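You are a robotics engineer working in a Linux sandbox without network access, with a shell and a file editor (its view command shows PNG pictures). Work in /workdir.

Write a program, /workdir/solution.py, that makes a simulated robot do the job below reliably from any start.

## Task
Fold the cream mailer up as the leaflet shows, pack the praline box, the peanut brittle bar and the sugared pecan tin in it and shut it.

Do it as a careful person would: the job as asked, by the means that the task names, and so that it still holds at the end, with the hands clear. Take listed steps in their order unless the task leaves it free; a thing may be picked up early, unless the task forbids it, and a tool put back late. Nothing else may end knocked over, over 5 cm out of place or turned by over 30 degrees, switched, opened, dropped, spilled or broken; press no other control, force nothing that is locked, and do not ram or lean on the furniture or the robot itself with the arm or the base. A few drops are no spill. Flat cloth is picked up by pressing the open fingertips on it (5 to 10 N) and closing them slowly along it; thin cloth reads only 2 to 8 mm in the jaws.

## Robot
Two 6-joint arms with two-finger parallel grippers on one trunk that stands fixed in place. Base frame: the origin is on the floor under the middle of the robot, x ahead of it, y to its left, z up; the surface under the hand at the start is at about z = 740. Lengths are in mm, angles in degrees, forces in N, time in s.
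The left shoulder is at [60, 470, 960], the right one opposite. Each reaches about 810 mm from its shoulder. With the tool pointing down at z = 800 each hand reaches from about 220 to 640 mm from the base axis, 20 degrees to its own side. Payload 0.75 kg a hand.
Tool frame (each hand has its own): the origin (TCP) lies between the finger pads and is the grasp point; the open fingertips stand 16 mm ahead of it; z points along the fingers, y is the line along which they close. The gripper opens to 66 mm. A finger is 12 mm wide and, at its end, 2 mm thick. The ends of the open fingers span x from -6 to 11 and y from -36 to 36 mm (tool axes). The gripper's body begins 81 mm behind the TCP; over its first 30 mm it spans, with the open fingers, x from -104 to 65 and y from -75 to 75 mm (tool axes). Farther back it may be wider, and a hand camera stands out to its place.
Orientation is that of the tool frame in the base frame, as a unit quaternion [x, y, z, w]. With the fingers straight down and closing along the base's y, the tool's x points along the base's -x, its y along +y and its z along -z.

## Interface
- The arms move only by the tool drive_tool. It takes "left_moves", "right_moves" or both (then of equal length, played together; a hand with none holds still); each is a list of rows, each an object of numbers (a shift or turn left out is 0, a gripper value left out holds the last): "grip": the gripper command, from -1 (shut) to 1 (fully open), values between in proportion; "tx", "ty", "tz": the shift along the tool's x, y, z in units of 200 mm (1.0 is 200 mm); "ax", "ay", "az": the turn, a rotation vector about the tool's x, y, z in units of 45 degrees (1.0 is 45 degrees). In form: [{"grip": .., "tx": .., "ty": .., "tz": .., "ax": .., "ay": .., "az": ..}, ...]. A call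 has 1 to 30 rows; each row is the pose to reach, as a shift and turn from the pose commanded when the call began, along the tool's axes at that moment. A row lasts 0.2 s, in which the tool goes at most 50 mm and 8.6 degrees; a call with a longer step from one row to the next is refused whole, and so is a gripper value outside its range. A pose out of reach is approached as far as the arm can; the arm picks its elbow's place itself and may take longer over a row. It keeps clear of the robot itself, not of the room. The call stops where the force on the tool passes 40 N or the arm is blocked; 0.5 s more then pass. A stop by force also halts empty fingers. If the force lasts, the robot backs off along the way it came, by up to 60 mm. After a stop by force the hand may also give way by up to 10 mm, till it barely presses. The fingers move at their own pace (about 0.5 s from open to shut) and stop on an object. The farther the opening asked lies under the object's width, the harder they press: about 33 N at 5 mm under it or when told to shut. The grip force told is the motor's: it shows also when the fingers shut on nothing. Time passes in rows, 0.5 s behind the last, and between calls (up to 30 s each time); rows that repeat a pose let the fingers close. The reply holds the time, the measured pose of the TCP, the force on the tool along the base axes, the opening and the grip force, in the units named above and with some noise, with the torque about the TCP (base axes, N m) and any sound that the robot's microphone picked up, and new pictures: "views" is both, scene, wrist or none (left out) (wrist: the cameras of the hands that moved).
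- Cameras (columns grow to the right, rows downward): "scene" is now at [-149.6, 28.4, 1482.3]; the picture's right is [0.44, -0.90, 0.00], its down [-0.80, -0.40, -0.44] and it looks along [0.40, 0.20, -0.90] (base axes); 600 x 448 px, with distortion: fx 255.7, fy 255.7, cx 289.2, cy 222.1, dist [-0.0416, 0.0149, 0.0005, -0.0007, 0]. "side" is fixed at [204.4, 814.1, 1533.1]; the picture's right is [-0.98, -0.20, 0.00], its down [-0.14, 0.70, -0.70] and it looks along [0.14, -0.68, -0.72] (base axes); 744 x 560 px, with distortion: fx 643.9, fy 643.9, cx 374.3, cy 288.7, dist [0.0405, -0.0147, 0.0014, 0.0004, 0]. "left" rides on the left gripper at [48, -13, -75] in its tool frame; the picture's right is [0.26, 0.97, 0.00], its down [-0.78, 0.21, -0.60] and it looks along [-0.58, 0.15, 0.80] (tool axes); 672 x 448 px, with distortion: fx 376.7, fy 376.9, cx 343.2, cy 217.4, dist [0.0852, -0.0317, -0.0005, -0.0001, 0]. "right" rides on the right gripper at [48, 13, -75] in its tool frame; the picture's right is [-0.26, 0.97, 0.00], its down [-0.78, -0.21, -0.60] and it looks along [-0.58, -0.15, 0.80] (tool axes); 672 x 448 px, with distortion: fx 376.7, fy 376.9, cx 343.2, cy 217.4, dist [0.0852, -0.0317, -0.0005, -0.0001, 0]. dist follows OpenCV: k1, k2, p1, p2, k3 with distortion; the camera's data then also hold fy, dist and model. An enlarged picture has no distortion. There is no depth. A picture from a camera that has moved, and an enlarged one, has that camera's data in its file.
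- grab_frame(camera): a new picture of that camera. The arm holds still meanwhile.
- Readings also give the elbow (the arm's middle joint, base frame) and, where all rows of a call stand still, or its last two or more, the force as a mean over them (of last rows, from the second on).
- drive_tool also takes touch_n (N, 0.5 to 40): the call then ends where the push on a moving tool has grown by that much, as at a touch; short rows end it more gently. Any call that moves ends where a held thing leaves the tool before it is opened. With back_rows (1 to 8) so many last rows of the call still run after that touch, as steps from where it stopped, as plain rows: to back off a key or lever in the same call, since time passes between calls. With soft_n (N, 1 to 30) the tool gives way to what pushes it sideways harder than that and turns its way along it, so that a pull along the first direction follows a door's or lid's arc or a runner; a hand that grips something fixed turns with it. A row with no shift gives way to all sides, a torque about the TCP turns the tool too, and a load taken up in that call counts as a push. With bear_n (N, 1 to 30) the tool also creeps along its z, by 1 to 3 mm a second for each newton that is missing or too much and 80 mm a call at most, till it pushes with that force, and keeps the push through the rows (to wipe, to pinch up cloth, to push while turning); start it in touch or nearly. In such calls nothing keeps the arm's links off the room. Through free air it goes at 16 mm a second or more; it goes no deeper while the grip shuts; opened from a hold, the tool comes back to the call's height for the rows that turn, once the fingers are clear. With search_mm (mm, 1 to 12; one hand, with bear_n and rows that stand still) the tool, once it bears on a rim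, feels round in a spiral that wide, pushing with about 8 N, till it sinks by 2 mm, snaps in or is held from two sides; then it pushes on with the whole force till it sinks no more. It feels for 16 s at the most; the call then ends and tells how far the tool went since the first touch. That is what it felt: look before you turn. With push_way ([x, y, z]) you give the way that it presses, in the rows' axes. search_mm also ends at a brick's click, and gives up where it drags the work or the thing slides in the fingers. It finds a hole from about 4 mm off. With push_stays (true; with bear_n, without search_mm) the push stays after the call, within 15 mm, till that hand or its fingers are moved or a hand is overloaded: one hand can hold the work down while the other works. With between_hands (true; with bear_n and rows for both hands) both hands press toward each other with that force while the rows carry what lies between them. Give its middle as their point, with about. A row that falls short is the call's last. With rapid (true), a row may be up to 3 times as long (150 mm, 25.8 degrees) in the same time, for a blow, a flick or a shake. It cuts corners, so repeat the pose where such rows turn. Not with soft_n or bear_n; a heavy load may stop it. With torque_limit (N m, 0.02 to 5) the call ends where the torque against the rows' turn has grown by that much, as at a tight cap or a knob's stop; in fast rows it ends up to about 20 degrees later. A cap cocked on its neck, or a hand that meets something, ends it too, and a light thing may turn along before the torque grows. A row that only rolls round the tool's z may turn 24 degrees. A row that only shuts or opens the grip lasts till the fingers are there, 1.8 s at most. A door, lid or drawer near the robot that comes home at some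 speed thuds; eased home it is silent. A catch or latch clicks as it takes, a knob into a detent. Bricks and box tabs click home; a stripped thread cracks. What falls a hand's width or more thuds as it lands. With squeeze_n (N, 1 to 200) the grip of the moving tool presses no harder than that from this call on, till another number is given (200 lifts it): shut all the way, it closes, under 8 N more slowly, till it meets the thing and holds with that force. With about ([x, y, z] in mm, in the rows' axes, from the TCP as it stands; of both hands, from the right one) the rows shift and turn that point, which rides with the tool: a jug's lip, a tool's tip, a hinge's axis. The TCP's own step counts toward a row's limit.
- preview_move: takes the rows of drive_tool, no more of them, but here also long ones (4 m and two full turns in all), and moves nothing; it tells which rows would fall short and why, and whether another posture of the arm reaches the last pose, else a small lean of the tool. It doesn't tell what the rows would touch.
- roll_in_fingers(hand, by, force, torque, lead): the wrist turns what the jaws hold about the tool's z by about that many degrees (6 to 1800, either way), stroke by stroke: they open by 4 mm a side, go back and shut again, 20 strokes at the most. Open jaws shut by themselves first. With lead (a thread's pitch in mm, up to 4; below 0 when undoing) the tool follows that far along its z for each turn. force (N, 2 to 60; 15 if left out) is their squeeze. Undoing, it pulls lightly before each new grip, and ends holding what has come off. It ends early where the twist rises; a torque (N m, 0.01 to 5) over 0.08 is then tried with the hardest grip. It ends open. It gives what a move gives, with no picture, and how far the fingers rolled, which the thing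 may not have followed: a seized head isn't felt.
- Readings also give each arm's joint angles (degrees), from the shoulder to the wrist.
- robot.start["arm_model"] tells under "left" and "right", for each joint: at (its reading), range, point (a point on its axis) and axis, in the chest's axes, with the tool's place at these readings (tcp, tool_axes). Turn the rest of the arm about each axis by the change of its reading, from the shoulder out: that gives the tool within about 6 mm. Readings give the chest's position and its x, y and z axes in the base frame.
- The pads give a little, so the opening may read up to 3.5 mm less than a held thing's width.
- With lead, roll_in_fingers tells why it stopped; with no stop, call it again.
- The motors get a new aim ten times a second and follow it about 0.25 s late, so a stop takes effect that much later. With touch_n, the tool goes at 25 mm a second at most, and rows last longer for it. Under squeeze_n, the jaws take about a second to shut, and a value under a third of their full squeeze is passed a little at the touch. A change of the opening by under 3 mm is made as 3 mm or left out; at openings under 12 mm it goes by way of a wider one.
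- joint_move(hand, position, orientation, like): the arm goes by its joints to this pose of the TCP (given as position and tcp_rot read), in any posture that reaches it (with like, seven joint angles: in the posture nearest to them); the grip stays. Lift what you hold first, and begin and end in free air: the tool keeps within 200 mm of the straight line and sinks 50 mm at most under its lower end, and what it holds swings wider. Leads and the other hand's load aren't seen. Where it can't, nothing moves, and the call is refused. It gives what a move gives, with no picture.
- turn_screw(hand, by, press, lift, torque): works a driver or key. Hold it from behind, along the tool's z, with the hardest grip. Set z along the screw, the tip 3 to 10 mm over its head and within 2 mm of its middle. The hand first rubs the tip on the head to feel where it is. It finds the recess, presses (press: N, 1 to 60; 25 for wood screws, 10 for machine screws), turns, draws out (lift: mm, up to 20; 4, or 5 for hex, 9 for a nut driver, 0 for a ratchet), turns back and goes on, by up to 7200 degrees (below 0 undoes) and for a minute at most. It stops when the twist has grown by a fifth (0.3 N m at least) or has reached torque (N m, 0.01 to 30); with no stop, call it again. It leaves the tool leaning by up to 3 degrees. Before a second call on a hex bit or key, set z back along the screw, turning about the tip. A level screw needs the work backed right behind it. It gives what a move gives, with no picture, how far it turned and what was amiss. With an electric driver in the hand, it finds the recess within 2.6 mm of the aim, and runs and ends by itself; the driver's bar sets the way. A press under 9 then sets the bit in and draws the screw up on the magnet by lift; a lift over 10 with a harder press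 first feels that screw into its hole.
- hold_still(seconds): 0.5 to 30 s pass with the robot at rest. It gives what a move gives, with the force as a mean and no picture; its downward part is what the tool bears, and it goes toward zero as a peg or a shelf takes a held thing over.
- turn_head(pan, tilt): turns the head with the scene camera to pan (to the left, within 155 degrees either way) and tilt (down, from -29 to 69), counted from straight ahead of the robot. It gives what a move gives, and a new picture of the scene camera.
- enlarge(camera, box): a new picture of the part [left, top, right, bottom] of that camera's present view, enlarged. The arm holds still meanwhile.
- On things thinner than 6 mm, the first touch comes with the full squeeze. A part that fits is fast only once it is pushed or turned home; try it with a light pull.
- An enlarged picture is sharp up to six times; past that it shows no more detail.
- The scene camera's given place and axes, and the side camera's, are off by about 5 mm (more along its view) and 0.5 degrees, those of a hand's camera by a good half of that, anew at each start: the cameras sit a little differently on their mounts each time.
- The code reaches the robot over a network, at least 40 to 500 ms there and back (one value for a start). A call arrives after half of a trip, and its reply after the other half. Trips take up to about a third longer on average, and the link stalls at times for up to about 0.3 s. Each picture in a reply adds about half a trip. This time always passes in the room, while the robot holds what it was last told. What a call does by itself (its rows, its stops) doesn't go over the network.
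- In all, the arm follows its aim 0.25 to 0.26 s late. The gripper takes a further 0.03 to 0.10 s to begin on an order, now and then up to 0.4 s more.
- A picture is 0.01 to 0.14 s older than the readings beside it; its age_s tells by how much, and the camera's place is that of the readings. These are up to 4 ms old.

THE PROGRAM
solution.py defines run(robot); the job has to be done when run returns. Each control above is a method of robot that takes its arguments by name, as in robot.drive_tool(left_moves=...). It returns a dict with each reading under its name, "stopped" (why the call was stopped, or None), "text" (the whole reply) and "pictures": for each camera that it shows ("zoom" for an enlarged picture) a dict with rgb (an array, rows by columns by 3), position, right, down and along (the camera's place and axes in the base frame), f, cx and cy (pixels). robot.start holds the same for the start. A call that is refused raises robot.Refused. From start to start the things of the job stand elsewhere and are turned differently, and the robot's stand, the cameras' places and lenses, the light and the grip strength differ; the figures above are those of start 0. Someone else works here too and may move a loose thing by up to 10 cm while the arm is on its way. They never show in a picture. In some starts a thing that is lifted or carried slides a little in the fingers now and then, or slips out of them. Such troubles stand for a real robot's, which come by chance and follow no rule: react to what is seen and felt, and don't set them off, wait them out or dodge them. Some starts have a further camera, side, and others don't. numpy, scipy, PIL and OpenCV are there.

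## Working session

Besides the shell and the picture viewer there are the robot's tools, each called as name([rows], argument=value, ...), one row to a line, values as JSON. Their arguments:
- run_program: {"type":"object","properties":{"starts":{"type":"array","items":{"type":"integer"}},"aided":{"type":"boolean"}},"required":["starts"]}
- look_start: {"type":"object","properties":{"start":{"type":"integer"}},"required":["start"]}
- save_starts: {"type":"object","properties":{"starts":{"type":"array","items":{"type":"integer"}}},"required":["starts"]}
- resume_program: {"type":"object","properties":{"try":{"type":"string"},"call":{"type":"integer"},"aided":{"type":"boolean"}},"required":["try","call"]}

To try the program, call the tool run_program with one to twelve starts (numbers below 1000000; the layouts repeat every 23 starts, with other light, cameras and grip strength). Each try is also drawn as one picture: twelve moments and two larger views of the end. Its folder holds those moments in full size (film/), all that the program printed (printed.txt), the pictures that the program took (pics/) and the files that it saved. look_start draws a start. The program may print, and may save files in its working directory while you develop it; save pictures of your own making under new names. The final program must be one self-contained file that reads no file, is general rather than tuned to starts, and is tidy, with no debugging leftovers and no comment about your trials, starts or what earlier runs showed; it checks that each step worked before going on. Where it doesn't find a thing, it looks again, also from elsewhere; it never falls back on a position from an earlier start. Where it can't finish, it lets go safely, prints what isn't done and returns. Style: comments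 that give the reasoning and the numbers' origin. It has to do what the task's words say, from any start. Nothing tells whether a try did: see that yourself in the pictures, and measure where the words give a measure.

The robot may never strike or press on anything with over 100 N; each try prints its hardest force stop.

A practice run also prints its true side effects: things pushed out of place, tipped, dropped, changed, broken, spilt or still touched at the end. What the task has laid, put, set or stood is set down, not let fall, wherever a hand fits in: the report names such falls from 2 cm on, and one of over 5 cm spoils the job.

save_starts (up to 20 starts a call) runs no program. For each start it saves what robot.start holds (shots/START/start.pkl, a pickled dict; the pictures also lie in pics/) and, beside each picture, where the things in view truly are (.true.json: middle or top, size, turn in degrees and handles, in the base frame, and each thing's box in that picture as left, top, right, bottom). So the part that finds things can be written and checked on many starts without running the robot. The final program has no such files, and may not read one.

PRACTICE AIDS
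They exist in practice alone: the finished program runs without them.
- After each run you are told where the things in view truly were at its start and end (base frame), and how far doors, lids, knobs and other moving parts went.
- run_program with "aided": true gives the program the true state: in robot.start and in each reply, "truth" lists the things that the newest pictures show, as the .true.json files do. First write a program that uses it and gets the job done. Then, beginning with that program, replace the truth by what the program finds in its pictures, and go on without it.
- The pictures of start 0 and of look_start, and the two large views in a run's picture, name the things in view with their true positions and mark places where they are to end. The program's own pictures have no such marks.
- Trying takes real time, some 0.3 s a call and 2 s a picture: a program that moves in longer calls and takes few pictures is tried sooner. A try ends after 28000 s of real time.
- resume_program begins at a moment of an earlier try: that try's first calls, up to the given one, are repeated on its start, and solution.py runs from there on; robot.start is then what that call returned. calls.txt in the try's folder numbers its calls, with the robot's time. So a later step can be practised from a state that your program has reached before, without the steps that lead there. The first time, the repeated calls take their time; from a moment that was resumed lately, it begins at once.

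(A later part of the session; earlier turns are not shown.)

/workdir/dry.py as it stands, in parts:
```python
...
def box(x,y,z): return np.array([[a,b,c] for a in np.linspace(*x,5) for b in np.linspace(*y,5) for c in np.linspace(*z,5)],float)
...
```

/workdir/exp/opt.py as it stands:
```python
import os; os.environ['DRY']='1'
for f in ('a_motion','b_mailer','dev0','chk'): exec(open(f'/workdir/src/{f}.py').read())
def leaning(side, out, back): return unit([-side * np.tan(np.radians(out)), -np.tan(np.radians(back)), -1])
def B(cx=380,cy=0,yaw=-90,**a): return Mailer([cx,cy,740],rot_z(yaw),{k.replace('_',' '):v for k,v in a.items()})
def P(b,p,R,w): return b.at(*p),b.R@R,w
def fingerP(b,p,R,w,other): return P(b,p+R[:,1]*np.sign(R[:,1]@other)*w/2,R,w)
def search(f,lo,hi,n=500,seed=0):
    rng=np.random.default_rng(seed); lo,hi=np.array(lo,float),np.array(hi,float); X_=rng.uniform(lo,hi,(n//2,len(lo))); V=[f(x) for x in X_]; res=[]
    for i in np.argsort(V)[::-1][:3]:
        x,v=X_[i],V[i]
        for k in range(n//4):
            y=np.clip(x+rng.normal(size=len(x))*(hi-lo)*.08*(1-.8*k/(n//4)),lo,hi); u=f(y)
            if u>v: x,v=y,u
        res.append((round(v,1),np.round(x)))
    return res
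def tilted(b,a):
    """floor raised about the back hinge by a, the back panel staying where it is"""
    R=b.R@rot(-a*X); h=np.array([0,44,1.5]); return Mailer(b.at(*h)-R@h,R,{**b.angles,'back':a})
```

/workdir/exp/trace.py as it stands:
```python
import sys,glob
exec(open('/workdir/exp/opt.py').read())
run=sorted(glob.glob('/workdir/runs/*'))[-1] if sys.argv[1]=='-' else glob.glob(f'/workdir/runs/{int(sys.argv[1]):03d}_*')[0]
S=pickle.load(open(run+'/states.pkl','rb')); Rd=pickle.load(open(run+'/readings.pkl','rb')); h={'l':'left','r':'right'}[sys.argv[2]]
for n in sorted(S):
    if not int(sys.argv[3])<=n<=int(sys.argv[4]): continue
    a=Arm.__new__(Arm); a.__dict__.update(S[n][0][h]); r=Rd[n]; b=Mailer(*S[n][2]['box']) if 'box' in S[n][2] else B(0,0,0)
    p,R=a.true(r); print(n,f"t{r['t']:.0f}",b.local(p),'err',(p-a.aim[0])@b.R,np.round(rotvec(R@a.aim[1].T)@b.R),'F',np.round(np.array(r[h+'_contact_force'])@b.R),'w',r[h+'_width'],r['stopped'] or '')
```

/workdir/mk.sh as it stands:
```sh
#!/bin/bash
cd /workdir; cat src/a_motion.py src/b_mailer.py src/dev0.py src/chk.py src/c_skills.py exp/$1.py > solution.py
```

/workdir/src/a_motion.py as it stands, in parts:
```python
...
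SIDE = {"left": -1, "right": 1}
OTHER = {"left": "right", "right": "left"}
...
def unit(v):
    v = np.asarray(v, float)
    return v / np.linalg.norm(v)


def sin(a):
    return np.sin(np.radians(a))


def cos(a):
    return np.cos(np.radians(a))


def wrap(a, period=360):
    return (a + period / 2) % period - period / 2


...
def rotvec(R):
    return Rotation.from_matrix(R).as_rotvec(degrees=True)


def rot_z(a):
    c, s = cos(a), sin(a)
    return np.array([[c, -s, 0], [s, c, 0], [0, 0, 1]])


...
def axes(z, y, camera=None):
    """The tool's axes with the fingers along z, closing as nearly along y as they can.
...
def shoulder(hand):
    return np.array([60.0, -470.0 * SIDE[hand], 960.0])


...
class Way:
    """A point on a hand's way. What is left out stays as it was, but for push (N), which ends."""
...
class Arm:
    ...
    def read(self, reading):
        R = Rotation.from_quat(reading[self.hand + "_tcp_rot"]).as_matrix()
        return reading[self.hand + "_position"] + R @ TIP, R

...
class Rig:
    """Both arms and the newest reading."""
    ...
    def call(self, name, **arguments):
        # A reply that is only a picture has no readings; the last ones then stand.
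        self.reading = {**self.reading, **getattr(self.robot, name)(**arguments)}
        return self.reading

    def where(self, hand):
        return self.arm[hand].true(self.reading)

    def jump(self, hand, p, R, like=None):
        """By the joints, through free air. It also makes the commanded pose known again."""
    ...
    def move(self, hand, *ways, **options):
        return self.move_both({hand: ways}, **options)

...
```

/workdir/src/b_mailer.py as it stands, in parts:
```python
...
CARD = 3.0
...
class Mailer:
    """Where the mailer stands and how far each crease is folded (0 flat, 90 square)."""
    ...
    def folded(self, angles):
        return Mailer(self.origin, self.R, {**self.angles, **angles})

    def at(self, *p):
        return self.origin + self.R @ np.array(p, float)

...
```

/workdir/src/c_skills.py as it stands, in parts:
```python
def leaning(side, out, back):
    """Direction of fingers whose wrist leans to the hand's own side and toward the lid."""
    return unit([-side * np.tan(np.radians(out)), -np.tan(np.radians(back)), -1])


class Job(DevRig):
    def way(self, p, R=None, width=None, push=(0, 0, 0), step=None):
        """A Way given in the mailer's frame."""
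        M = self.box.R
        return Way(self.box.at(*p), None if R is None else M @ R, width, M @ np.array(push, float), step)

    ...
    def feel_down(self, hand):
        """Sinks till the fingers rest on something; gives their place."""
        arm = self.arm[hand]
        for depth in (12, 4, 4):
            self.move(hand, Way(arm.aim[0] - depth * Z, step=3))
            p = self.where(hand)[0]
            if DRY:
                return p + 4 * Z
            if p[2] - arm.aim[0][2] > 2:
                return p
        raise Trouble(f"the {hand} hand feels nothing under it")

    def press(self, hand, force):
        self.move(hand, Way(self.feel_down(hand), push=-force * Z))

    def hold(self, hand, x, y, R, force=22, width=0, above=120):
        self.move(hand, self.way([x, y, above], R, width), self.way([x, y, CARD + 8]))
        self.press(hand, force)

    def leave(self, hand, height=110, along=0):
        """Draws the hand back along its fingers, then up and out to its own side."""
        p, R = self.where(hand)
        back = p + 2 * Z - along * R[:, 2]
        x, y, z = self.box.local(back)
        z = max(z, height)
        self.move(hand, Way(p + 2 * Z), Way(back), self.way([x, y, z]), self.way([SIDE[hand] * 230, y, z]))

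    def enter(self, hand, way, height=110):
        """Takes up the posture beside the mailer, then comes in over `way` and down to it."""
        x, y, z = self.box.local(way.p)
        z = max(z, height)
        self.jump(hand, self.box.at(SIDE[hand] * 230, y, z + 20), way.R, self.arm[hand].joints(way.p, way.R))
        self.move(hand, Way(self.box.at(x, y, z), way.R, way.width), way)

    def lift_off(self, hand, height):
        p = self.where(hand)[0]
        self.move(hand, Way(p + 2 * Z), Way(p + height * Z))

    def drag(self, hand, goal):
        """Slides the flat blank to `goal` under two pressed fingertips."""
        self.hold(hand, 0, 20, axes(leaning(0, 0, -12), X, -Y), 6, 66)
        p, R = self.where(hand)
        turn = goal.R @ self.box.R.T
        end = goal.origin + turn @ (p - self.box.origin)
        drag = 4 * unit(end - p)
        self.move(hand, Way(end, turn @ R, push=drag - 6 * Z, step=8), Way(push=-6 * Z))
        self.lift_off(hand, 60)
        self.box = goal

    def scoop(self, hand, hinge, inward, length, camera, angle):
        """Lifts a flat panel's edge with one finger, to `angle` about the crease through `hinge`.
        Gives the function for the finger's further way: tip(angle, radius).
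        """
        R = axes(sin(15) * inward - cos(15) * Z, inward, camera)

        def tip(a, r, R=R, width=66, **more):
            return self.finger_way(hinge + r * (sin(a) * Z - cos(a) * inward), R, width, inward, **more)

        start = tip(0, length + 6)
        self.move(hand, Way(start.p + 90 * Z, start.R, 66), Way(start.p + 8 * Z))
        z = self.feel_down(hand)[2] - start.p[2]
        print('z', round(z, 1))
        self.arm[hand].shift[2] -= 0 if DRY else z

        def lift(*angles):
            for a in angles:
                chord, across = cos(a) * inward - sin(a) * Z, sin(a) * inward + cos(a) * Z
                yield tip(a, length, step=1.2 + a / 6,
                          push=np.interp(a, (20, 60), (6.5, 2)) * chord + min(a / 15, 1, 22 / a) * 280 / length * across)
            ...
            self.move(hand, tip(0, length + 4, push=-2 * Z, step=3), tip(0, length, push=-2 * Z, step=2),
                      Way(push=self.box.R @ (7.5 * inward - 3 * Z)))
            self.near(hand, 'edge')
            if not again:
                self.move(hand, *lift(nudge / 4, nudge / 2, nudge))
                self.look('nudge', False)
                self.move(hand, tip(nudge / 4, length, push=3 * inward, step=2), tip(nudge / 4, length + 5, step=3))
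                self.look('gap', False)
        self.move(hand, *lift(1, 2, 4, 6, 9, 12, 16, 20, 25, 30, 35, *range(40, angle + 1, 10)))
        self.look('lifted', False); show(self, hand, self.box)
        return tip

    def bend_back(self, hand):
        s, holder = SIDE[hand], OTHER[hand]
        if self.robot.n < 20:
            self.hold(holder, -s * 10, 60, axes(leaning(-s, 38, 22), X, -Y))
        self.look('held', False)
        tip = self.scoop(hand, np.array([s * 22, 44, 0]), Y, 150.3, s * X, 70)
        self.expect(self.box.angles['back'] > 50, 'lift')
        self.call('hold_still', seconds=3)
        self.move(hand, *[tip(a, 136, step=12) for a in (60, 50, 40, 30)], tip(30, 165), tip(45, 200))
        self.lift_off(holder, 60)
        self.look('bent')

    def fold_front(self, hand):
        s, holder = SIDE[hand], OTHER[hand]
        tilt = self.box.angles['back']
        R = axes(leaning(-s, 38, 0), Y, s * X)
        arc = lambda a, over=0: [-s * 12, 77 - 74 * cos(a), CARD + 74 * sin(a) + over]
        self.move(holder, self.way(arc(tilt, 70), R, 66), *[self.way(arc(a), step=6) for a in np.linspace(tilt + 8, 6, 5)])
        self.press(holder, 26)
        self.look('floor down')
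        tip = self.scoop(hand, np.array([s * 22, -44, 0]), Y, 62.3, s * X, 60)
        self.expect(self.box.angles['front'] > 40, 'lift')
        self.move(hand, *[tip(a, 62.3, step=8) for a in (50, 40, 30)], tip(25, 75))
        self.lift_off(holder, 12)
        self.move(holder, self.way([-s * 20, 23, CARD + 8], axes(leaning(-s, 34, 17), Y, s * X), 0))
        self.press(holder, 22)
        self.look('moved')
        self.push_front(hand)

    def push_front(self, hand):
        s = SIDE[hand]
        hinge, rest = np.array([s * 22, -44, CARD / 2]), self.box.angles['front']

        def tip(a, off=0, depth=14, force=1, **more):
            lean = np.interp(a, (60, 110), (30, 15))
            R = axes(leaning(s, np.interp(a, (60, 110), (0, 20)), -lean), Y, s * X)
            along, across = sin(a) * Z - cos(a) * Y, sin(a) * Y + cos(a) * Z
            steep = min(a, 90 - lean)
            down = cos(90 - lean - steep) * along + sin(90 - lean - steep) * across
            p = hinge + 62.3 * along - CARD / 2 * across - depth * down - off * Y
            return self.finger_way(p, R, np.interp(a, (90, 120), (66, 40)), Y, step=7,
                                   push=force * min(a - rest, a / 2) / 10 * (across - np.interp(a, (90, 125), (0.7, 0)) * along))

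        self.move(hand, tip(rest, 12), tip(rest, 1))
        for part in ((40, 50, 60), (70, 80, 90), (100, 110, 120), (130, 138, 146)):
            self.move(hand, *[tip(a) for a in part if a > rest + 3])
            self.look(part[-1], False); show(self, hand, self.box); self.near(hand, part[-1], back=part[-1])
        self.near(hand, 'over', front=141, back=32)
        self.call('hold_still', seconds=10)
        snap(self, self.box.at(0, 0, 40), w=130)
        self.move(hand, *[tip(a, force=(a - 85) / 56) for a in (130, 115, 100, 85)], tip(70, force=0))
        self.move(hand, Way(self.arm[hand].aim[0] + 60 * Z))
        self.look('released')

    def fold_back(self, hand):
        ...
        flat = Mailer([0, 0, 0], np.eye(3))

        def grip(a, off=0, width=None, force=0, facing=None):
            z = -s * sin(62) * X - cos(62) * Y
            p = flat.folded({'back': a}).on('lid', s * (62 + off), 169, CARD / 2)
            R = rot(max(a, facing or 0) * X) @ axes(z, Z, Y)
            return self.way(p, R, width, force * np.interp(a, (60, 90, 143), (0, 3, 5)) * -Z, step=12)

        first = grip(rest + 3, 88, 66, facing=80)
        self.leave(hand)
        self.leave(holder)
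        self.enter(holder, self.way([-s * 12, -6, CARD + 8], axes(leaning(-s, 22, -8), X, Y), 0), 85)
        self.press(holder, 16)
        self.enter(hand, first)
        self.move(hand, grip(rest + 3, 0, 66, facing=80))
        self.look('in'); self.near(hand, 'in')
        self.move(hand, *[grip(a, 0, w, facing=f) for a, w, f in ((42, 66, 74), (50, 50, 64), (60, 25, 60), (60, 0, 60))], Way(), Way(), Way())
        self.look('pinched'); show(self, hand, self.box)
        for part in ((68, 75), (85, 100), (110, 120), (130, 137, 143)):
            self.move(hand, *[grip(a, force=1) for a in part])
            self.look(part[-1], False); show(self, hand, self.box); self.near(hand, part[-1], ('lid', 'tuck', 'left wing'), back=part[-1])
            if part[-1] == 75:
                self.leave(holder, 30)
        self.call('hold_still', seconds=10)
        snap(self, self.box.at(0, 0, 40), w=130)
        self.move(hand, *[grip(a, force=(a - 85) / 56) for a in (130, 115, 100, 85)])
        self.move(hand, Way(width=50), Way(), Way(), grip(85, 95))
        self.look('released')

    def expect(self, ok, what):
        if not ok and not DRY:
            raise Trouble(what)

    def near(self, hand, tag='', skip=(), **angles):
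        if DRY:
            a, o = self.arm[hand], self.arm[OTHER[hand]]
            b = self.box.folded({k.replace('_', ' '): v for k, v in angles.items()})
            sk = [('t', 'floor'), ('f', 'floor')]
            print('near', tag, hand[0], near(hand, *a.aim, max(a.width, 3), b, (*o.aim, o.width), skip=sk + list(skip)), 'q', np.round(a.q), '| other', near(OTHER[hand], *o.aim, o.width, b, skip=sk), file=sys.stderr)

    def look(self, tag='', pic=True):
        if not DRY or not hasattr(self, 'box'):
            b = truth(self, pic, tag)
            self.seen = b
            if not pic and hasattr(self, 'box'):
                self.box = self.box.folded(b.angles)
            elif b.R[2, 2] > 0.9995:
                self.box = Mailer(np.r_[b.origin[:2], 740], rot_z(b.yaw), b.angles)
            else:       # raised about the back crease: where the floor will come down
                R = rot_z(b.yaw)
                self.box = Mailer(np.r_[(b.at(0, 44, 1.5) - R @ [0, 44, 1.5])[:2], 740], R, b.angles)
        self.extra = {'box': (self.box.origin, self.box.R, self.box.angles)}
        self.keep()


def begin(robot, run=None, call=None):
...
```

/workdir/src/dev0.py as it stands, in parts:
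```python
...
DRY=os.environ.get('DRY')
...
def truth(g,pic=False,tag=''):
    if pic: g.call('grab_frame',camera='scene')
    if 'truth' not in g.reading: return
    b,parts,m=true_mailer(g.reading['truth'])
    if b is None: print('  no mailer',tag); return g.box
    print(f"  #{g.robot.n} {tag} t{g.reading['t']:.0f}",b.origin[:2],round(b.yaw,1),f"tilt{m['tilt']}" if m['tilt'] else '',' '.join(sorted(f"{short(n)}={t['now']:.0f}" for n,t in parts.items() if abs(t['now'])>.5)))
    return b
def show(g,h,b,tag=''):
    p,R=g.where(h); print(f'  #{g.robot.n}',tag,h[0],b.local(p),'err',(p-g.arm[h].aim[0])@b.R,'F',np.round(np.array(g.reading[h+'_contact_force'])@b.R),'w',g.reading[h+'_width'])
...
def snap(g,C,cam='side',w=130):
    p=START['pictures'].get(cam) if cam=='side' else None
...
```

```bash
cd /workdir
python3 - <<'EOF'
s=open('/workdir/src/c_skills.py').read()
a=s.index("    def bend_back("); b=s.index("    def push_front(")
s=s[:a]+'''    def bend_back(self, hand):
        s, holder = SIDE[hand], OTHER[hand]
        self.enter(holder, self.way([-s * 42, 69, CARD + 8], axes(leaning(-s, 31, 18), rot_z(-s * 12) @ X, -Y), 0), 50)
        self.press(holder, 24)
        self.look('held')
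        tip = self.scoop(hand, np.array([s * 15, 44, 0]), Y, 150.3, s * X, 80)
        self.expect(self.box.angles['back'] > 50, 'lift')
        self.call('hold_still', seconds=10)
        self.move(hand, *[tip(a, 150.3, step=14) for a in (70, 60, 50, 44)], tip(40, 170))
        self.leave(holder, 30)
        self.leave(hand, 150)
        self.look('bent')

    def fold_front(self, hand):
        s, holder = SIDE[hand], OTHER[hand]
        tilt = self.box.angles['back']
        R = axes(leaning(-s, 38, 0), Y, -s * X)
        arc = lambda a: [-s * 12, 77 - 74 * cos(a), CARD + 74 * sin(a)]
        self.enter(holder, self.way(arc(tilt + 12), R, 66), 120)
        self.move(holder, *[self.way(arc(a), step=8) for a in np.linspace(tilt, 6, 5)])
        self.press(holder, 26)
        self.look('floor down')
        tip = self.scoop(hand, np.array([s * 22, -44, 0]), Y, 62.3, s * X, 60)
        self.expect(self.box.angles['front'] > 40, 'lift')
        self.move(hand, *[tip(a, 62.3, step=8) for a in (50, 40, 30)], tip(25, 75))
        self.hop(holder, self.way([-s * 20, 23, CARD + 8], axes(leaning(-s, 28, 9), X, Y), 0), 24)
        self.look('moved')
        self.push_front(hand)

    def hop(self, hand, way, force):
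        self.lift_off(hand, 8)
        self.move(hand, way)
        self.press(hand, force)

'''+s[b:]
s=s.replace("""        self.move(hand, Way(start.p + 90 * Z, start.R, 66), Way(start.p + 8 * Z))
""","""        self.enter(hand, Way(start.p + 8 * Z, start.R, 66), 50)
""")
s=s.replace("*range(40, angle + 1, 10)))\n        self.look('lifted', False); show(self, hand, self.box)","*range(40, angle + 1, 10)))\n        self.look('lifted', False); show(self, hand, self.box)")
s=s.replace("""        self.leave(holder)
        self.enter(holder, self.way([-s * 12, -6, CARD + 8], axes(leaning(-s, 22, -8), X, Y), 0), 85)
        self.press(holder, 16)
""","""        self.hop(holder, self.way([-s * 12, -6, CARD + 8], axes(leaning(-s, 22, -8), X, Y), 0), 16)
""")
s=s.replace("first = grip(rest + 3, 88, 66, facing=80)","first = grip(rest, 88, 66, facing=62)").replace("grip(rest + 3, 0, 66, facing=80))","grip(rest, 0, 66, facing=62))")
s=s.replace("((42, 66, 74), (50, 50, 64), (60, 25, 60), (60, 0, 60))","((52, 50, 62), (60, 25, 60), (60, 0, 60))").replace("(62 + off), 169,","(62 + off), 171,")
s=s.replace("(130, 138, 146)):\n            self.move(hand, *[tip(a)","(130, 137, 142)):\n            self.move(hand, *[tip(a)")
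s=s.replace("self.near(hand, 'over', front=141, back=32)","self.near(hand, 'over', front=141, back=47)")
s=s.replace("""            if not pic and hasattr(self, 'box'):""","""            if not pic and hasattr(self, 'box'):""")
s=s.replace("""    def look(self, tag='', pic=True):
""","""    def look(self, tag='', pic=True):
        if DRY:
            self.box = self.box.folded({'bent': {'back': 47}, 'moved': {'front': 27}}.get(tag, {})) if hasattr(self, 'box') else truth(self)
""")
s=s.replace("""        self.hold(hand, 0, 20, axes(leaning(0, 0, -12), X, -Y), 6, 66)""","""        self.hold(hand, 0, 20, axes(leaning(0, 0, -12), X, -Y), 6, 66, 40)""").replace("self.lift_off(hand, 60)\n        self.box = goal","self.lift_off(hand, 30)\n        self.box = goal")
open('/workdir/src/c_skills.py','w').write(s)
EOF
cat > exp/e19.py <<'EOF'
def run(robot):
    g=begin(robot)
    goal=Mailer([394,0,740],rot_z(-90))
    g.move('right',g.way([150,0,150]))
    for i in range(2):
        g.drag('right',goal); g.look('dragged')
    g.leave('right',50)
    g.bend_back('left')
    g.fold_front('left')
    if DRY: g.box=g.box.folded({'front':85})
    g.fold_back('left')
EOF
./mk.sh e19; python3 dry.py
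```

```text
/workdir/solution.py:22: RuntimeWarning: invalid value encountered in divide
  return v / np.linalg.norm(v)
numpy/linalg/_linalg.py:2431: RuntimeWarning: invalid value encountered in det
  r = _umath_linalg.det(a, signature=signature)
Traceback (most recent call last):
  File "/workdir/dry.py", line 37, in <module>
    with contextlib.redirect_stdout(io.StringIO()): f(F)
                                                    ~^^^
  File "/workdir/solution.py", line 717, in run
    g.drag('right',goal); g.look('dragged')
    ~~~~~~^^^^^^^^^^^^^^
  File "/workdir/solution.py", line 547, in drag
    self.move(hand, Way(end, turn @ R, push=drag - 6 * Z, step=8), Way(push=-6 * Z))
    ~~~~~~~~~^^^^^^^^^^^^^^^^^^^^^^^^^^^^^^^^^^^^^^^^^^^^^^^^^^^^^^^^^^^^^^^^^^^^^^^
  File "/workdir/solution.py", line 252, in move
    return self.move_both({hand: ways}, **options)
           ~~~~~~~~~~~~~~^^^^^^^^^^^^^^^^^^^^^^^^^
  File "/workdir/solution.py", line 262, in move_both
    rows[hand + "_moves"] = [arm.as_row(state) for state in part]
                             ~~~~~~~~~~^^^^^^^
  File "/workdir/solution.py", line 220, in as_row
    values = [*shift, *rotvec(R0.T @ R) / 45, np.clip(state[3] / 33 - 1, -1, 1)]
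                       ~~~~~~^^^^^^^^^^
  File "/workdir/solution.py", line 42, in rotvec
    return Rotation.from_matrix(R).as_rotvec(degrees=True)
           ~~~~~~~~~~~~~~~~~~~~^^^
  File "scipy/spatial/transform/_rotation.pyx", line 1159, in scipy.spatial.transform._rotation.Rotation.from_matrix
numpy.linalg.LinAlgError: SVD did not converge
```

```bash
cd /workdir; python3 - <<'EOF'
s=open('/workdir/src/c_skills.py').read()
s=s.replace("""        drag = 4 * unit(end - p)
        self.move(hand, Way(end, turn @ R, push=drag - 6 * Z, step=8), Way(push=-6 * Z))
""","""        drag = 3 * (end - p) / max(np.linalg.norm(end - p), 3)
        aim, facing = end, turn @ R
        for _ in range(3):
            self.move(hand, Way(aim, facing, push=drag - 6 * Z, step=8), Way(push=drag - 6 * Z))
            now, held = self.where(hand)
            lag, twist = (end - now) * [1, 1, 0], rotvec(turn @ R @ held.T)[2]
            print('lag', lag, round(twist, 1))
            if DRY or np.linalg.norm(lag) < 2 and abs(twist) < 1:
                break
            aim, facing = aim + lag, rot_z(twist) @ facing
        self.move(hand, Way(*self.where(hand)))
""")
open('/workdir/src/c_skills.py','w').write(s)
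EOF
./mk.sh e19; python3 dry.py 2>&1 | grep -v "^near edge"
```

```text
Traceback (most recent call last):
  File "/workdir/dry.py", line 37, in <module>
    with contextlib.redirect_stdout(io.StringIO()): f(F)
                                                    ~^^^
  File "/workdir/solution.py", line 727, in run
    g.leave('right',50)
    ~~~~~~~^^^^^^^^^^^^
  File "/workdir/solution.py", line 527, in leave
    self.move(hand, Way(p + 2 * Z), Way(back), self.way([x, y, z]), self.way([SIDE[hand] * 230, y, z]))
    ~~~~~~~~~^^^^^^^^^^^^^^^^^^^^^^^^^^^^^^^^^^^^^^^^^^^^^^^^^^^^^^^^^^^^^^^^^^^^^^^^^^^^^^^^^^^^^^^^^^
  File "/workdir/solution.py", line 252, in move
    return self.move_both({hand: ways}, **options)
           ~~~~~~~~~~~~~~^^^^^^^^^^^^^^^^^^^^^^^^^
  File "/workdir/solution.py", line 255, in move_both
    plans = {hand: self.arm[hand].plan(way, step) for hand, way in ways.items()}
                   ~~~~~~~~~~~~~~~~~~~^^^^^^^^^^^
  File "/workdir/solution.py", line 207, in plan
    raise Trouble(f"the {self.hand} arm does not reach {np.round(p + t * shift)}, joints {np.round(new)}")
<run_path>.Trouble: the right arm does not reach [436.  30. 874.], joints [ 56.  62.  20. -11.  89.  51.]
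```

```bash
cd /workdir; python3 - <<'EOF'
s=open('/workdir/src/c_skills.py').read()
s=s.replace("""        self.hold(hand, 0, 20, axes(leaning(0, 0, -12), X, -Y), 6, 66, 40)
        p, R = self.where(hand)
        turn = goal.R @ self.box.R.T
""","""        angle = wrap(goal.yaw - self.box.yaw)
        turn = rot_z(angle)
        away = unit((goal.origin + self.box.origin - 2 * shoulder(hand)) * [1, 1, 0])
        R = rot_z(-angle / 2) @ axes(sin(25) * away - cos(25) * Z, np.cross(Z, away), -away)
        self.hold(hand, 0, 0, self.box.R.T @ R, 6, 66, 30)
        p, R = self.where(hand)
""")
s=s.replace("""            if DRY:
                return p + 4 * Z""","""            if DRY:
                return p + 4 * Z""")
s=s.replace("    def expect(self","""    def where(self, hand):
        return self.arm[hand].aim if DRY else Rig.where(self, hand)

    def expect(self""")
open('/workdir/src/c_skills.py','w').write(s)
EOF
sed -i "s/    g.move('right',g.way(\[150,0,150\]))/    g.move('right',g.way([200,0,100]))/" exp/e19.py; ./mk.sh e19; python3 dry.py 2>&1 | grep -v "^near edge"
```

```text
near 60 l dummy/other 4 q [ 67.  40.  83. -38.  52.  -0.] | other cam/D -15, cam/rW -13
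near 90 l  q [ 59.  37.  87. -20.  38. -15.] | other rail/D -19, rail/rbe 3, rail/rW -12, body/D -29, body/K 5, body/rW -22, wrist/D 2, wrist/K -3, wrist/rW -5, f-1/b -17, f-1/D -18, t-1/b 4, f+1/b -18, f+1/D -12, f+1/rbe 2, f+1/rW 2, t+1/b 5
near 120 l rail/D -2, rail/K -29, body/K -21, dummy/K -4, cam/D 4, cam/lW -7, t+1/b 1, t+1/D 3 q [ 53.  37.  89.  -1.  31. -34.] | other rail/rW 4, body/D 4, body/rW 0, dummy/D -12, dummy/K -16, dummy/rW -12, f-1/b -15, f-1/D -6, t-1/b -8, f+1/b -19, f+1/D -11, f+1/rW -7, t+1/b -5
near 142 l rail/K -2, f-1/D -8, t-1/b 2, t-1/D -8 q [ 52.  40.  86.   0.  31. -37.] | other f-1/b 0, t-1/b -16, f+1/b -6, t+1/b -11
near over l t-1/f -2 q [ 52.  40.  86.   0.  31. -37.] | other cam/D 1, cam/rW 0, f+1/f 2
near in l  q [23. 60. 57. 70. 73. 99.] | other 
near 75 l  q [26. 43. 83. 76. 61. 78.] | other 
near 100 l  q [ 32.  31. 107.  97.  46.  37.] | other room 4
near 120 l  q [ 39.  28. 121. 128.  44.  -8.] | other room 4
near 143 l  q [ 47.  36. 130. 158.  61. -51.] | other room 4
dry ok
```

```bash
cd /workdir; sed -i "s/; self.near(hand, part\[-1\], back=part\[-1\])$//" src/c_skills.py; ./mk.sh e19
```

```text
(no output)
```

run_program(starts=[4], aided=true)

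```text
start 4: the program crashed; ended at 171 s after 136 calls; force stops 0; side effects: gift box is still touched; picture: runs/035_start4/film.png
truly, at the start (base frame, mm): cream mailer middle [353.0, -24.0, 741.0], turned -94.0 degrees; praline box middle [559.0, 249.0, 748.0], turned 8.0 degrees; cream mailer inside top [357.0, -25.0, 743.0], turned -94.0 degrees; peanut brittle bar middle [391.0, -324.0, 748.0], turned 33.0 degrees; sugared pecan tin middle [629.0, -235.0, 748.0], turned 49.0 degrees; cream mailer right outer wall middle [345.0, -149.0, 741.0], turned to -0.0 degrees (shut 90.0, open 0.0); cream mailer right wall top middle [343.0, -184.0, 741.0], turned to -0.0 degrees (shut 90.0, open 0.0); cream mailer right front ear middle [273.0, -128.0, 741.0], turned to -0.0 degrees (shut 90.0, open 0.0); cream mailer right inner wall middle [341.0, -218.0, 741.0], turned to -0.0 degrees (shut 90.0, open 0.0); cream mailer right back ear middle [420.0, -138.0, 741.0], turned to 0.0 degrees (shut 90.0, open 0.0); cream mailer left front ear middle [287.0, 89.0, 741.0], turned to -0.0 degrees (shut 90.0, open 0.0); cream mailer front wall middle [278.0, -20.0, 741.0], turned to -0.0 degrees (shut 90.0, open 0.0); cream mailer left outer wall middle [361.0, 100.0, 741.0], turned to -0.0 degrees (shut 90.0, open 0.0); cream mailer left wall top middle [363.0, 135.0, 741.0], turned to -0.0 degrees (shut 90.0, open 0.0); cream mailer back wall middle [429.0, -29.0, 741.0], turned to -0.0 degrees (shut 90.0, open 0.0); cream mailer left inner wall middle [366.0, 169.0, 741.0], turned to -0.0 degrees (shut 90.0, open 0.0)
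truly, at the end (base frame, mm): cream mailer middle [387.0, 6.0, 741.0], turned -99.0 degrees; praline box middle [559.0, 249.0, 748.0], turned 8.0 degrees; cream mailer inside top [390.0, 5.0, 743.0], turned -99.0 degrees; peanut brittle bar middle [391.0, -324.0, 748.0], turned 33.0 degrees; sugared pecan tin middle [629.0, -235.0, 748.0], turned 49.0 degrees; cream mailer front wall middle [339.0, 13.0, 772.0], turned to 83.3 degrees (shut 90.0, open 0.0); cream mailer left lid wing middle [528.0, 90.0, 805.0], turned to 0.0 degrees (shut 90.0, open 0.0); cream mailer back wall middle [455.0, -5.0, 761.0], turned to 37.0 degrees (shut 90.0, open 0.0); cream mailer right front ear middle [323.0, -95.0, 771.0], turned to -1.1 degrees (shut 90.0, open 0.0); cream mailer right outer wall middle [368.0, -118.0, 742.0], turned to 0.0 degrees (shut 90.0, open 0.0); cream mailer right back ear middle [437.0, -112.0, 759.0], turned to 0.1 degrees (shut 90.0, open 0.0); cream mailer left back ear middle [470.0, 103.0, 759.0], turned to 0.0 degrees (shut 90.0, open 0.0); cream mailer right wall top middle [362.0, -152.0, 742.0], turned to -0.0 degrees (shut 90.0, open 0.0); cream mailer lid middle [513.0, -14.0, 805.0], turned to 0.3 degrees (shut 90.0, open 0.0); cream mailer left front ear middle [356.0, 121.0, 771.0], turned to -1.1 degrees (shut 90.0, open 0.0); cream mailer left outer wall middle [405.0, 129.0, 742.0], turned to 0.0 degrees (shut 90.0, open 0.0)
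truly, parts that move: cream mailer right outer wall turns from 90 (shut) to 0 (open) degrees: -0 at the start, -0 to 1 on the way, 0 at the end; cream mailer right wall top turns from 90 (shut) to 0 (open) degrees: -0 at the start, -0 to -0 on the way, -0 at the end; cream mailer right front ear turns from 90 (shut) to 0 (open) degrees: -0 at the start, -14 to -0 on the way, -1.1 at the end; cream mailer right inner wall turns from 90 (shut) to 0 (open) degrees: -0 at the start, -0 to -0 on the way, -0 at the end; cream mailer right back ear turns from 90 (shut) to 0 (open) degrees: 0 at the start, 0 to 0.1 on the way, 0.1 at the end; cream mailer left front ear turns from 90 (shut) to 0 (open) degrees: -0 at the start, -14 to -0 on the way, -1.1 at the end; cream mailer front wall turns from 90 (shut) to 0 (open) degrees: -0 at the start, -0 to 141.6 on the way, 83.3 at the end; cream mailer left outer wall turns from 90 (shut) to 0 (open) degrees: -0 at the start, -0 to 0.9 on the way, 0 at the end
  #3  t4 [353.1 -24.1] -93.7  
lag [ 1.8 -0.3 -0. ] -0.3
  #18 dragged t18 [385.3  -2.7] -95.0  
lag [ 3.8 -0.3  0. ] 0.1
lag [-0.5 -0.7  0. ] -0.0
  #33 dragged t28 [393.8  -0. ] -94.8  
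  #43 held t40 [394.2   0.7] -94.6  
z -1.3
  #52 nudge t52 [394.5   0.6] -94.9 tilt2 b=2
  #54 gap t53 [394.6  -0. ] -94.7 tilt1 
  #60 lifted t65 [426.9  -2.9] -95.0 tilt76 b=76 f=7 ro=1
  #60  l [-11.2  44.7 154.2] err [ 3.8 -5.  -2.4] F [-9. -9. -1.] w 65.9
  #68 bent t89 [402.8  -2.1] -94.6 tilt40 b=40 lo=1 ro=1
  #78 floor down t101 [394.    1.3] -94.9  b=38 f=1
z 0.1
  #87 nudge t111 [394.    1.1] -94.9  b=38 f=5
  #89 gap t113 [394.    1.1] -94.9  b=38 f=1
  #93 lifted t120 [395.    0.7] -95.3  b=38 f=52
  #93  l [-20.3 -52.1  56.6] err [ 1.7 -8.8 -5.9] F [ -8. -10.  -1.] w 65.9
  #104 moved t131 [394.6   0.2] -95.1  b=38 f=22
  #108 60 t135 [394.6   0.2] -95.1  b=38 f=57
  #108  l [-20.3 -45.4  55.9] err [ 1.7 -4.5 -3.2] F [-2. -5. -4.] w 65.9
  #110 90 t137 [394.6   0.2] -95.1  b=38 f=84
  #110  l [-21.1 -20.9  58.4] err [ 3.3 -6.3 -2.8] F [ 7. -1. -2.] w 65.9
  #112 120 t138 [394.7   0.1] -95.1  b=38 f=119
  #112  l [-21.1  -5.   48.3] err [ 2.6 -3.2 -0.3] F [-5. -8.  3.] w 40.3
  #114 142 t140 [394.7   0.1] -95.1  b=38 f=139 lfe=-7 rfe=-7
  #114  l [-21.1   8.5  38.6] err [ 2.5 -4.   1.6] F [ -7. -10.   9.] w 40.7
  #121 released t155 [394.8   0.1] -95.2  b=38 f=84 lfe=-1 rfe=-1
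Traceback (most recent call last):
  File "solution.py", line 737, in run
    g.fold_back('left')
    ~~~~~~~~~~~^^^^^^^^
  File "solution.py", line 673, in fold_back
    self.move(hand, grip(rest, 0, 66, facing=62))
    ~~~~~~~~~^^^^^^^^^^^^^^^^^^^^^^^^^^^^^^^^^^^^
  File "solution.py", line 252, in move
    return self.move_both({hand: ways}, **options)
           ~~~~~~~~~~~~~~^^^^^^^^^^^^^^^^^^^^^^^^^
  File "solution.py", line 255, in move_both
    plans = {hand: self.arm[hand].plan(way, step) for hand, way in ways.items()}
                   ~~~~~~~~~~~~~~~~~~~^^^^^^^^^^^
  File "solution.py", line 207, in plan
    raise Trouble(f"the {self.hand} arm does not reach {np.round(p + t * shift)}, joints {np.round(new)}")
<run_path>.Trouble: the left arm does not reach [548.  93. 820.], joints [ 19.  70.  40.  66.  83. 103.]
```

```bash
cd /workdir; cat > exp/boxtrace.py <<'EOF'
import pickle,sys,glob
run=sorted(glob.glob('/workdir/runs/*'))[-1] if sys.argv[1]=='-' else glob.glob(f'/workdir/runs/{int(sys.argv[1]):03d}_*')[0]
R=pickle.load(open(run+'/readings.pkl','rb')); last=None
for n,r in R.items():
    if 'truth' in r and int(sys.argv[2])<=n<=int(sys.argv[3]):
        v=[(t['centre'],t['yaw'],t['tilt']) for t in r['truth'] if t['name']=='cream mailer']
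        if v!=last: print(n,r['t'],v)
        last=v
EOF
python3 exp/boxtrace.py - 119 140; python3 exp/trace.py - r 119 140
```

```text
120 155.3 [([395.0, 0.0, 741.0], -95.0, 0)]
125 160.8 [([395.0, 0.0, 743.0], -95.0, 2)]
127 162.3 [([387.0, 4.0, 750.0], -99.0, 11)]
129 163.8 [([386.0, 5.0, 741.0], -99.0, 0)]
131 164.9 [([387.0, 6.0, 741.0], -99.0, 0)]
120 t155 [17.5 24.   0.7] err [-0.8  0.6 -0.6] [ 0.  0. -0.] F [-1.  1. 20.] w 0.0 
121 t155 [17.4 23.8  0.7] err [-0.8  0.6 -0.6] [ 0.  0. -0.] F [-1.  1. 20.] w 0.0 
123 t159 [17.4 23.8  0.7] err [-0.8  0.6 -0.6] [ 0.  0. -0.] F [-1.  1. 19.] w 0.0 
125 t161 [16.6 22.7  7.5] err [-0.8 -1.  -1.1] [-0. -0.  0.] F [-2.  2. -4.] w 0.0 
127 t162 [10.8 -8.2 10.5] err [-1.2 -2.2 -0.5] [-1. -0.  0.] F [-6.  4. -4.] w 0.0 
129 t164 [11.6 -7.2  0.6] err [-0.4 -1.2  1.6] [0. 0. 0.] F [ 5. -3.  5.] w 0.0 
131 t165 [ 9.8 -6.5  0.6] err [-2.2 -0.5  5.6] [0. 0. 0.] F [ 8. -5.  8.] w 0.0 
133 t166 [10.8 -7.   0.5] err [ 1.  -0.5 -0.1] [-0. -0.  0.] F [ 0. -1.  7.] w 0.0 
134 t169 [11.  -7.1  0.5] err [ 1.1 -0.6 -0.1] [ 0. -0.  0.] F [2. 1. 7.] w 0.0 
136 t171 [11.  -7.1  0.5] err [ 1.1 -0.6 -0.1] [ 0. -0.  0.] F [1. 0. 7.] w 0.0 
```

```bash
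cd /workdir
python3 - <<'EOF'
s=open('/workdir/src/c_skills.py').read()
a=s.index("        first = grip(rest, 88"); b=s.index("        self.call('hold_still', seconds=10)\n        snap(self, self.box.at(0, 0, 40), w=130)\n        self.move(hand, *[grip")
s=s[:a]+'''        self.leave(hand)
        self.slide(holder, [352 - self.box.origin[0], 0, 0])
        self.look('slid')
        self.enter(hand, grip(rest, 88, 66, facing=52))
        self.move(hand, grip(rest, 0, 66, facing=52), grip(50, 0, 25), Way(width=0), Way(), Way(), Way())
        self.look('pinched', False); show(self, hand, self.box); self.near(hand, 'pinched', ('lid', 'tuck', 'left wing'), back=50)
        self.leave(holder, 50)
        for part in ((60, 70, 80), (90, 100), (110, 120), (130, 137, 143)):
            self.move(hand, *[grip(a, force=1) for a in part])
            self.look(part[-1], False); show(self, hand, self.box); self.near(hand, part[-1], ('lid', 'tuck', 'left wing'), back=part[-1])
'''+s[b:]
s=s.replace("np.interp(a, (60, 90, 143), (0, 3, 5))","np.interp(a, (50, 90, 143), (1, 3, 5))")
s=s.replace("""    def hop(self""","""    def slide(self, hand, shift):
        p = self.where(hand)[0]
        self.move(hand, Way(p, push=-8 * Z), Way(p + shift, push=4 * unit(shift) - 8 * Z, step=8), Way(push=-8 * Z))
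        self.box = Mailer(self.box.origin + (self.where(hand)[0] - p) * [1, 1, 0], self.box.R, self.box.angles)
        self.move(hand, Way(self.where(hand)[0], push=-16 * Z))

    def hop(self""")
s=s.replace("{'bent': {'back': 47}","{'bent': {'back': 38}")
open('/workdir/src/c_skills.py','w').write(s)
EOF
cat > exp/e18.py <<'EOF'
def run(robot):
    g=begin(robot,35,121)
    g.fold_back('left')
EOF
./mk.sh e18; python3 dry.py
```

```text
dry oknear pinched l  q [ 25.  61.  57.  71.  81. 108.] | other cam/D -6, cam/rW 0
near 80 l  q [29. 38. 93. 78. 60. 68.] | other room 5
near 100 l  q [ 34.  29. 111.  96.  48.  35.] | other room 5
near 120 l  q [ 40.  26. 126. 125.  47.  -9.] | other room 5
near 143 l  q [ 49.  35. 135. 154.  65. -52.] | other room 5
```

resume_program(try="035_start4", call=121, aided=true)

```text
start 4: the program crashed; ended at 168 s after 10 calls; force stops 0; side effects: gift box is still touched; picture: runs/036_start4/film.png
truly, at the start (base frame, mm): cream mailer middle [353.0, -24.0, 741.0], turned -94.0 degrees; praline box middle [559.0, 249.0, 748.0], turned 8.0 degrees; cream mailer inside top [357.0, -25.0, 743.0], turned -94.0 degrees; peanut brittle bar middle [391.0, -324.0, 748.0], turned 33.0 degrees; sugared pecan tin middle [629.0, -235.0, 748.0], turned 49.0 degrees; cream mailer right outer wall middle [345.0, -149.0, 741.0], turned to -0.0 degrees (shut 90.0, open 0.0); cream mailer right wall top middle [343.0, -184.0, 741.0], turned to -0.0 degrees (shut 90.0, open 0.0); cream mailer right front ear middle [273.0, -128.0, 741.0], turned to -0.0 degrees (shut 90.0, open 0.0); cream mailer right inner wall middle [341.0, -218.0, 741.0], turned to -0.0 degrees (shut 90.0, open 0.0); cream mailer right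 back ear middle [420.0, -138.0, 741.0], turned to 0.0 degrees (shut 90.0, open 0.0); cream mailer left front ear middle [287.0, 89.0, 741.0], turned to -0.0 degrees (shut 90.0, open 0.0); cream mailer front wall middle [278.0, -20.0, 741.0], turned to -0.0 degrees (shut 90.0, open 0.0); cream mailer left outer wall middle [361.0, 100.0, 741.0], turned to -0.0 degrees (shut 90.0, open 0.0); cream mailer left wall top middle [363.0, 135.0, 741.0], turned to -0.0 degrees (shut 90.0, open 0.0); cream mailer back wall middle [429.0, -29.0, 741.0], turned to -0.0 degrees (shut 90.0, open 0.0); cream mailer left inner wall middle [366.0, 169.0, 741.0], turned to -0.0 degrees (shut 90.0, open 0.0)
truly, at the end (base frame, mm): cream mailer middle [363.0, 1.0, 741.0], turned -98.0 degrees; praline box middle [559.0, 249.0, 748.0], turned 8.0 degrees; cream mailer inside top [367.0, 0.0, 743.0], turned -98.0 degrees; peanut brittle bar middle [391.0, -324.0, 748.0], turned 33.0 degrees; sugared pecan tin middle [629.0, -235.0, 748.0], turned 49.0 degrees; cream mailer back wall middle [431.0, -9.0, 761.0], turned to 37.2 degrees (shut 90.0, open 0.0); cream mailer left lid wing middle [503.0, 87.0, 805.0], turned to 0.0 degrees (shut 90.0, open 0.0); cream mailer front wall middle [316.0, 7.0, 773.0], turned to 83.8 degrees (shut 90.0, open 0.0); cream mailer right back ear middle [415.0, -116.0, 760.0], turned to 0.1 degrees (shut 90.0, open 0.0); cream mailer right outer wall middle [346.0, -123.0, 742.0], turned to 0.0 degrees (shut 90.0, open 0.0); cream mailer right front ear middle [301.0, -101.0, 771.0], turned to -1.1 degrees (shut 90.0, open 0.0); cream mailer left back ear middle [444.0, 100.0, 760.0], turned to 0.0 degrees (shut 90.0, open 0.0); cream mailer lid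 middle [489.0, -16.0, 805.0], turned to 0.2 degrees (shut 90.0, open 0.0); cream mailer right wall top middle [341.0, -158.0, 742.0], turned to 0.0 degrees (shut 90.0, open 0.0); cream mailer right lid wing middle [475.0, -120.0, 805.0], turned to 0.1 degrees (shut 90.0, open 0.0); cream mailer left front ear middle [330.0, 115.0, 771.0], turned to -1.1 degrees (shut 90.0, open 0.0)
truly, parts that move: cream mailer right outer wall turns from 90 (shut) to 0 (open) degrees: -0 at the start, -0 to 1 on the way, 0 at the end; cream mailer right wall top turns from 90 (shut) to 0 (open) degrees: -0 at the start, -0 to -0 on the way, 0 at the end; cream mailer right front ear turns from 90 (shut) to 0 (open) degrees: -0 at the start, -14 to -0 on the way, -1.1 at the end; cream mailer right inner wall turns from 90 (shut) to 0 (open) degrees: -0 at the start, -0 to -0 on the way, -0 at the end; cream mailer right back ear turns from 90 (shut) to 0 (open) degrees: 0 at the start, 0 to 0.1 on the way, 0.1 at the end; cream mailer left front ear turns from 90 (shut) to 0 (open) degrees: -0 at the start, -14 to -0 on the way, -1.1 at the end; cream mailer front wall turns from 90 (shut) to 0 (open) degrees: -0 at the start, -0 to 141.6 on the way, 83.8 at the end; cream mailer left outer wall turns from 90 (shut) to 0 (open) degrees: -0 at the start, -0 to 0.9 on the way, 0 at the end
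  #128 slid t163 [362.6   0.7] -97.8  b=37 f=84 lfe=-1 rfe=-1
Traceback (most recent call last):
  File "solution.py", line 732, in run
    g.fold_back('left')
    ~~~~~~~~~~~^^^^^^^^
  File "solution.py", line 679, in fold_back
    self.move(hand, grip(rest, 0, 66, facing=52), grip(50, 0, 25), Way(width=0), Way(), Way(), Way())
    ~~~~~~~~~^^^^^^^^^^^^^^^^^^^^^^^^^^^^^^^^^^^^^^^^^^^^^^^^^^^^^^^^^^^^^^^^^^^^^^^^^^^^^^^^^^^^^^^^
  File "solution.py", line 252, in move
    return self.move_both({hand: ways}, **options)
           ~~~~~~~~~~~~~~^^^^^^^^^^^^^^^^^^^^^^^^^
  File "solution.py", line 255, in move_both
    plans = {hand: self.arm[hand].plan(way, step) for hand, way in ways.items()}
                   ~~~~~~~~~~~~~~~~~~~^^^^^^^^^^^
  File "solution.py", line 207, in plan
    raise Trouble(f"the {self.hand} arm does not reach {np.round(p + t * shift)}, joints {np.round(new)}")
<run_path>.Trouble: the left arm does not reach [521.  97. 820.], joints [ 19.  70.  42.  66.  89. 109.]
```

```bash
cd /workdir; python3 - <<'EOF'
s=open('/workdir/src/c_skills.py').read()
s=s.replace("""        self.leave(hand)
        self.slide(holder, [352 - self.box.origin[0], 0, 0])
        self.look('slid')
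        self.enter(hand, grip(rest, 88, 66, facing=52))
        self.move(hand, grip(rest, 0, 66, facing=52), grip(50, 0, 25), Way(width=0), Way(), Way(), Way())
""","""        self.enter(hand, grip(rest, 88, 66, facing=68))
        self.move(hand, grip(rest, 0, 66, facing=68), grip(44, 0, 50, facing=58), grip(49, 0, 25), Way(width=0), Way(), Way(), Way())
""")
open('/workdir/src/c_skills.py','w').write(s)
EOF
sed -i 's/35,121/36,128/' exp/e18.py
./mk.sh e18; python3 dry.py
```

```text
dry oknear pinched l room 1 q [ 25.  68.  42.  69.  86. 115.] | other cam/D -6, cam/rW 0
near 80 l  q [28. 41. 86. 74. 63. 71.] | other room 5
near 100 l  q [ 32.  31. 106.  90.  51.  38.] | other room 5
near 120 l  q [ 38.  28. 122. 118.  49.  -5.] | other room 5
near 143 l  q [ 45.  35. 132. 146.  64. -49.] | other room 5
```

resume_program(try="036_start4", call=128, aided=true)

```text
start 4: the program ran to its end; ended at 202 s after 22 calls; force stops 0; side effects: none; picture: runs/037_start4/film.png
truly, at the start (base frame, mm): cream mailer middle [353.0, -24.0, 741.0], turned -94.0 degrees; praline box middle [559.0, 249.0, 748.0], turned 8.0 degrees; cream mailer inside top [357.0, -25.0, 743.0], turned -94.0 degrees; peanut brittle bar middle [391.0, -324.0, 748.0], turned 33.0 degrees; sugared pecan tin middle [629.0, -235.0, 748.0], turned 49.0 degrees; cream mailer right outer wall middle [345.0, -149.0, 741.0], turned to -0.0 degrees (shut 90.0, open 0.0); cream mailer right wall top middle [343.0, -184.0, 741.0], turned to -0.0 degrees (shut 90.0, open 0.0); cream mailer right front ear middle [273.0, -128.0, 741.0], turned to -0.0 degrees (shut 90.0, open 0.0); cream mailer right inner wall middle [341.0, -218.0, 741.0], turned to -0.0 degrees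 (shut 90.0, open 0.0); cream mailer right back ear middle [420.0, -138.0, 741.0], turned to 0.0 degrees (shut 90.0, open 0.0); cream mailer left front ear middle [287.0, 89.0, 741.0], turned to -0.0 degrees (shut 90.0, open 0.0); cream mailer front wall middle [278.0, -20.0, 741.0], turned to -0.0 degrees (shut 90.0, open 0.0); cream mailer left outer wall middle [361.0, 100.0, 741.0], turned to -0.0 degrees (shut 90.0, open 0.0); cream mailer left wall top middle [363.0, 135.0, 741.0], turned to -0.0 degrees (shut 90.0, open 0.0); cream mailer back wall middle [429.0, -29.0, 741.0], turned to -0.0 degrees (shut 90.0, open 0.0); cream mailer left inner wall middle [366.0, 169.0, 741.0], turned to -0.0 degrees (shut 90.0, open 0.0)
truly, at the end (base frame, mm): cream mailer middle [363.0, -1.0, 742.0], turned -98.0 degrees; praline box middle [559.0, 249.0, 748.0], turned 8.0 degrees; cream mailer inside top [367.0, -2.0, 743.0], turned -98.0 degrees; peanut brittle bar middle [391.0, -324.0, 748.0], turned 33.0 degrees; sugared pecan tin middle [629.0, -235.0, 748.0], turned 49.0 degrees; cream mailer left lid wing middle [435.0, 94.0, 845.0], turned to 0.0 degrees (shut 90.0, open 0.0); cream mailer right inner wall middle [337.0, -193.0, 742.0], turned to -0.0 degrees (shut 90.0, open 0.0); cream mailer right wall top middle [341.0, -160.0, 741.0], turned to 0.0 degrees (shut 90.0, open 0.0); cream mailer left back ear middle [426.0, 100.0, 771.0], turned to -1.1 degrees (shut 90.0, open 0.0); cream mailer right outer wall middle [346.0, -125.0, 742.0], turned to -0.0 degrees (shut 90.0, open 0.0); cream mailer right back ear middle [397.0, -116.0, 771.0], turned to -1.1 degrees (shut 90.0, open 0.0); cream mailer left inner wall middle [389.0, 191.0, 742.0], turned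 to -0.0 degrees (shut 90.0, open 0.0); cream mailer right lid wing middle [407.0, -113.0, 845.0], turned to 0.1 degrees (shut 90.0, open 0.0); cream mailer left wall top middle [384.0, 157.0, 742.0], turned to 0.0 degrees (shut 90.0, open 0.0); cream mailer right front ear middle [301.0, -103.0, 771.0], turned to -1.1 degrees (shut 90.0, open 0.0); cream mailer left outer wall middle [380.0, 122.0, 742.0], turned to 0.6 degrees (shut 90.0, open 0.0)
truly, parts that move: cream mailer right outer wall turns from 90 (shut) to 0 (open) degrees: -0 at the start, -0 to -0 on the way, -0 at the end; cream mailer right wall top turns from 90 (shut) to 0 (open) degrees: -0 at the start, -0 to -0 on the way, 0 at the end; cream mailer right front ear turns from 90 (shut) to 0 (open) degrees: -0 at the start, -1.1 to -0 on the way, -1.1 at the end; cream mailer right inner wall turns from 90 (shut) to 0 (open) degrees: -0 at the start, -0 to -0 on the way, -0 at the end; cream mailer right back ear turns from 90 (shut) to 0 (open) degrees: 0 at the start, -1.1 to 0.1 on the way, -1.1 at the end; cream mailer left front ear turns from 90 (shut) to 0 (open) degrees: -0 at the start, -1.1 to -0 on the way, -1.1 at the end; cream mailer front wall turns from 90 (shut) to 0 (open) degrees: -0 at the start, -0 to 84 on the way, 83.4 at the end; cream mailer left outer wall turns from 90 (shut) to 0 (open) degrees: -0 at the start, -0 to 0.6 on the way, 0.6 at the end
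  #133 pinched t172 [362.6   0.7] -97.7  D=2 b=48 f=84 rfe=-1
  #133  l [-61.7 128.3  97.4] err [0.3 1.  0. ] F [-2. -5.  1.] w 1.9
  #137 80 t179 [354.7   2.7] -97.9 tilt1 D=8 b=70 rfe=-1
  #137  l [-64.1  67.2 124.7] err [-2.1  1.2 -1.9] F [ 3.  9. -1.] w 1.9
  #139 100 t180 [354.1   1.9] -98.0  D=11 b=89 lfe=-1
  #139  l [-64.5  24.1 125.6] err [-2.5  2.2 -1. ] F [2. 6. 0.] w 1.9
  #141 120 t182 [355.3  -1.4] -98.2  D=10 b=111 f=84 lfe=-1
  #141  l [-62.6 -19.6 112.8] err [-0.6 -0.1  1.3] F [1. 3. 2.] w 1.9
  #143 143 t184 [360.   -5.4] -98.1  D=7 f=83 lbe=-2 lfe=-1
  #143  l [-60.7 -58.3  78.3] err [ 1.3 -0.9  0.4] F [2. 2. 7.] w 1.9
  #150 released t202 [362.9  -1.4] -97.8  lbe=-1 lo=1 rbe=-1 rfe=-1
```

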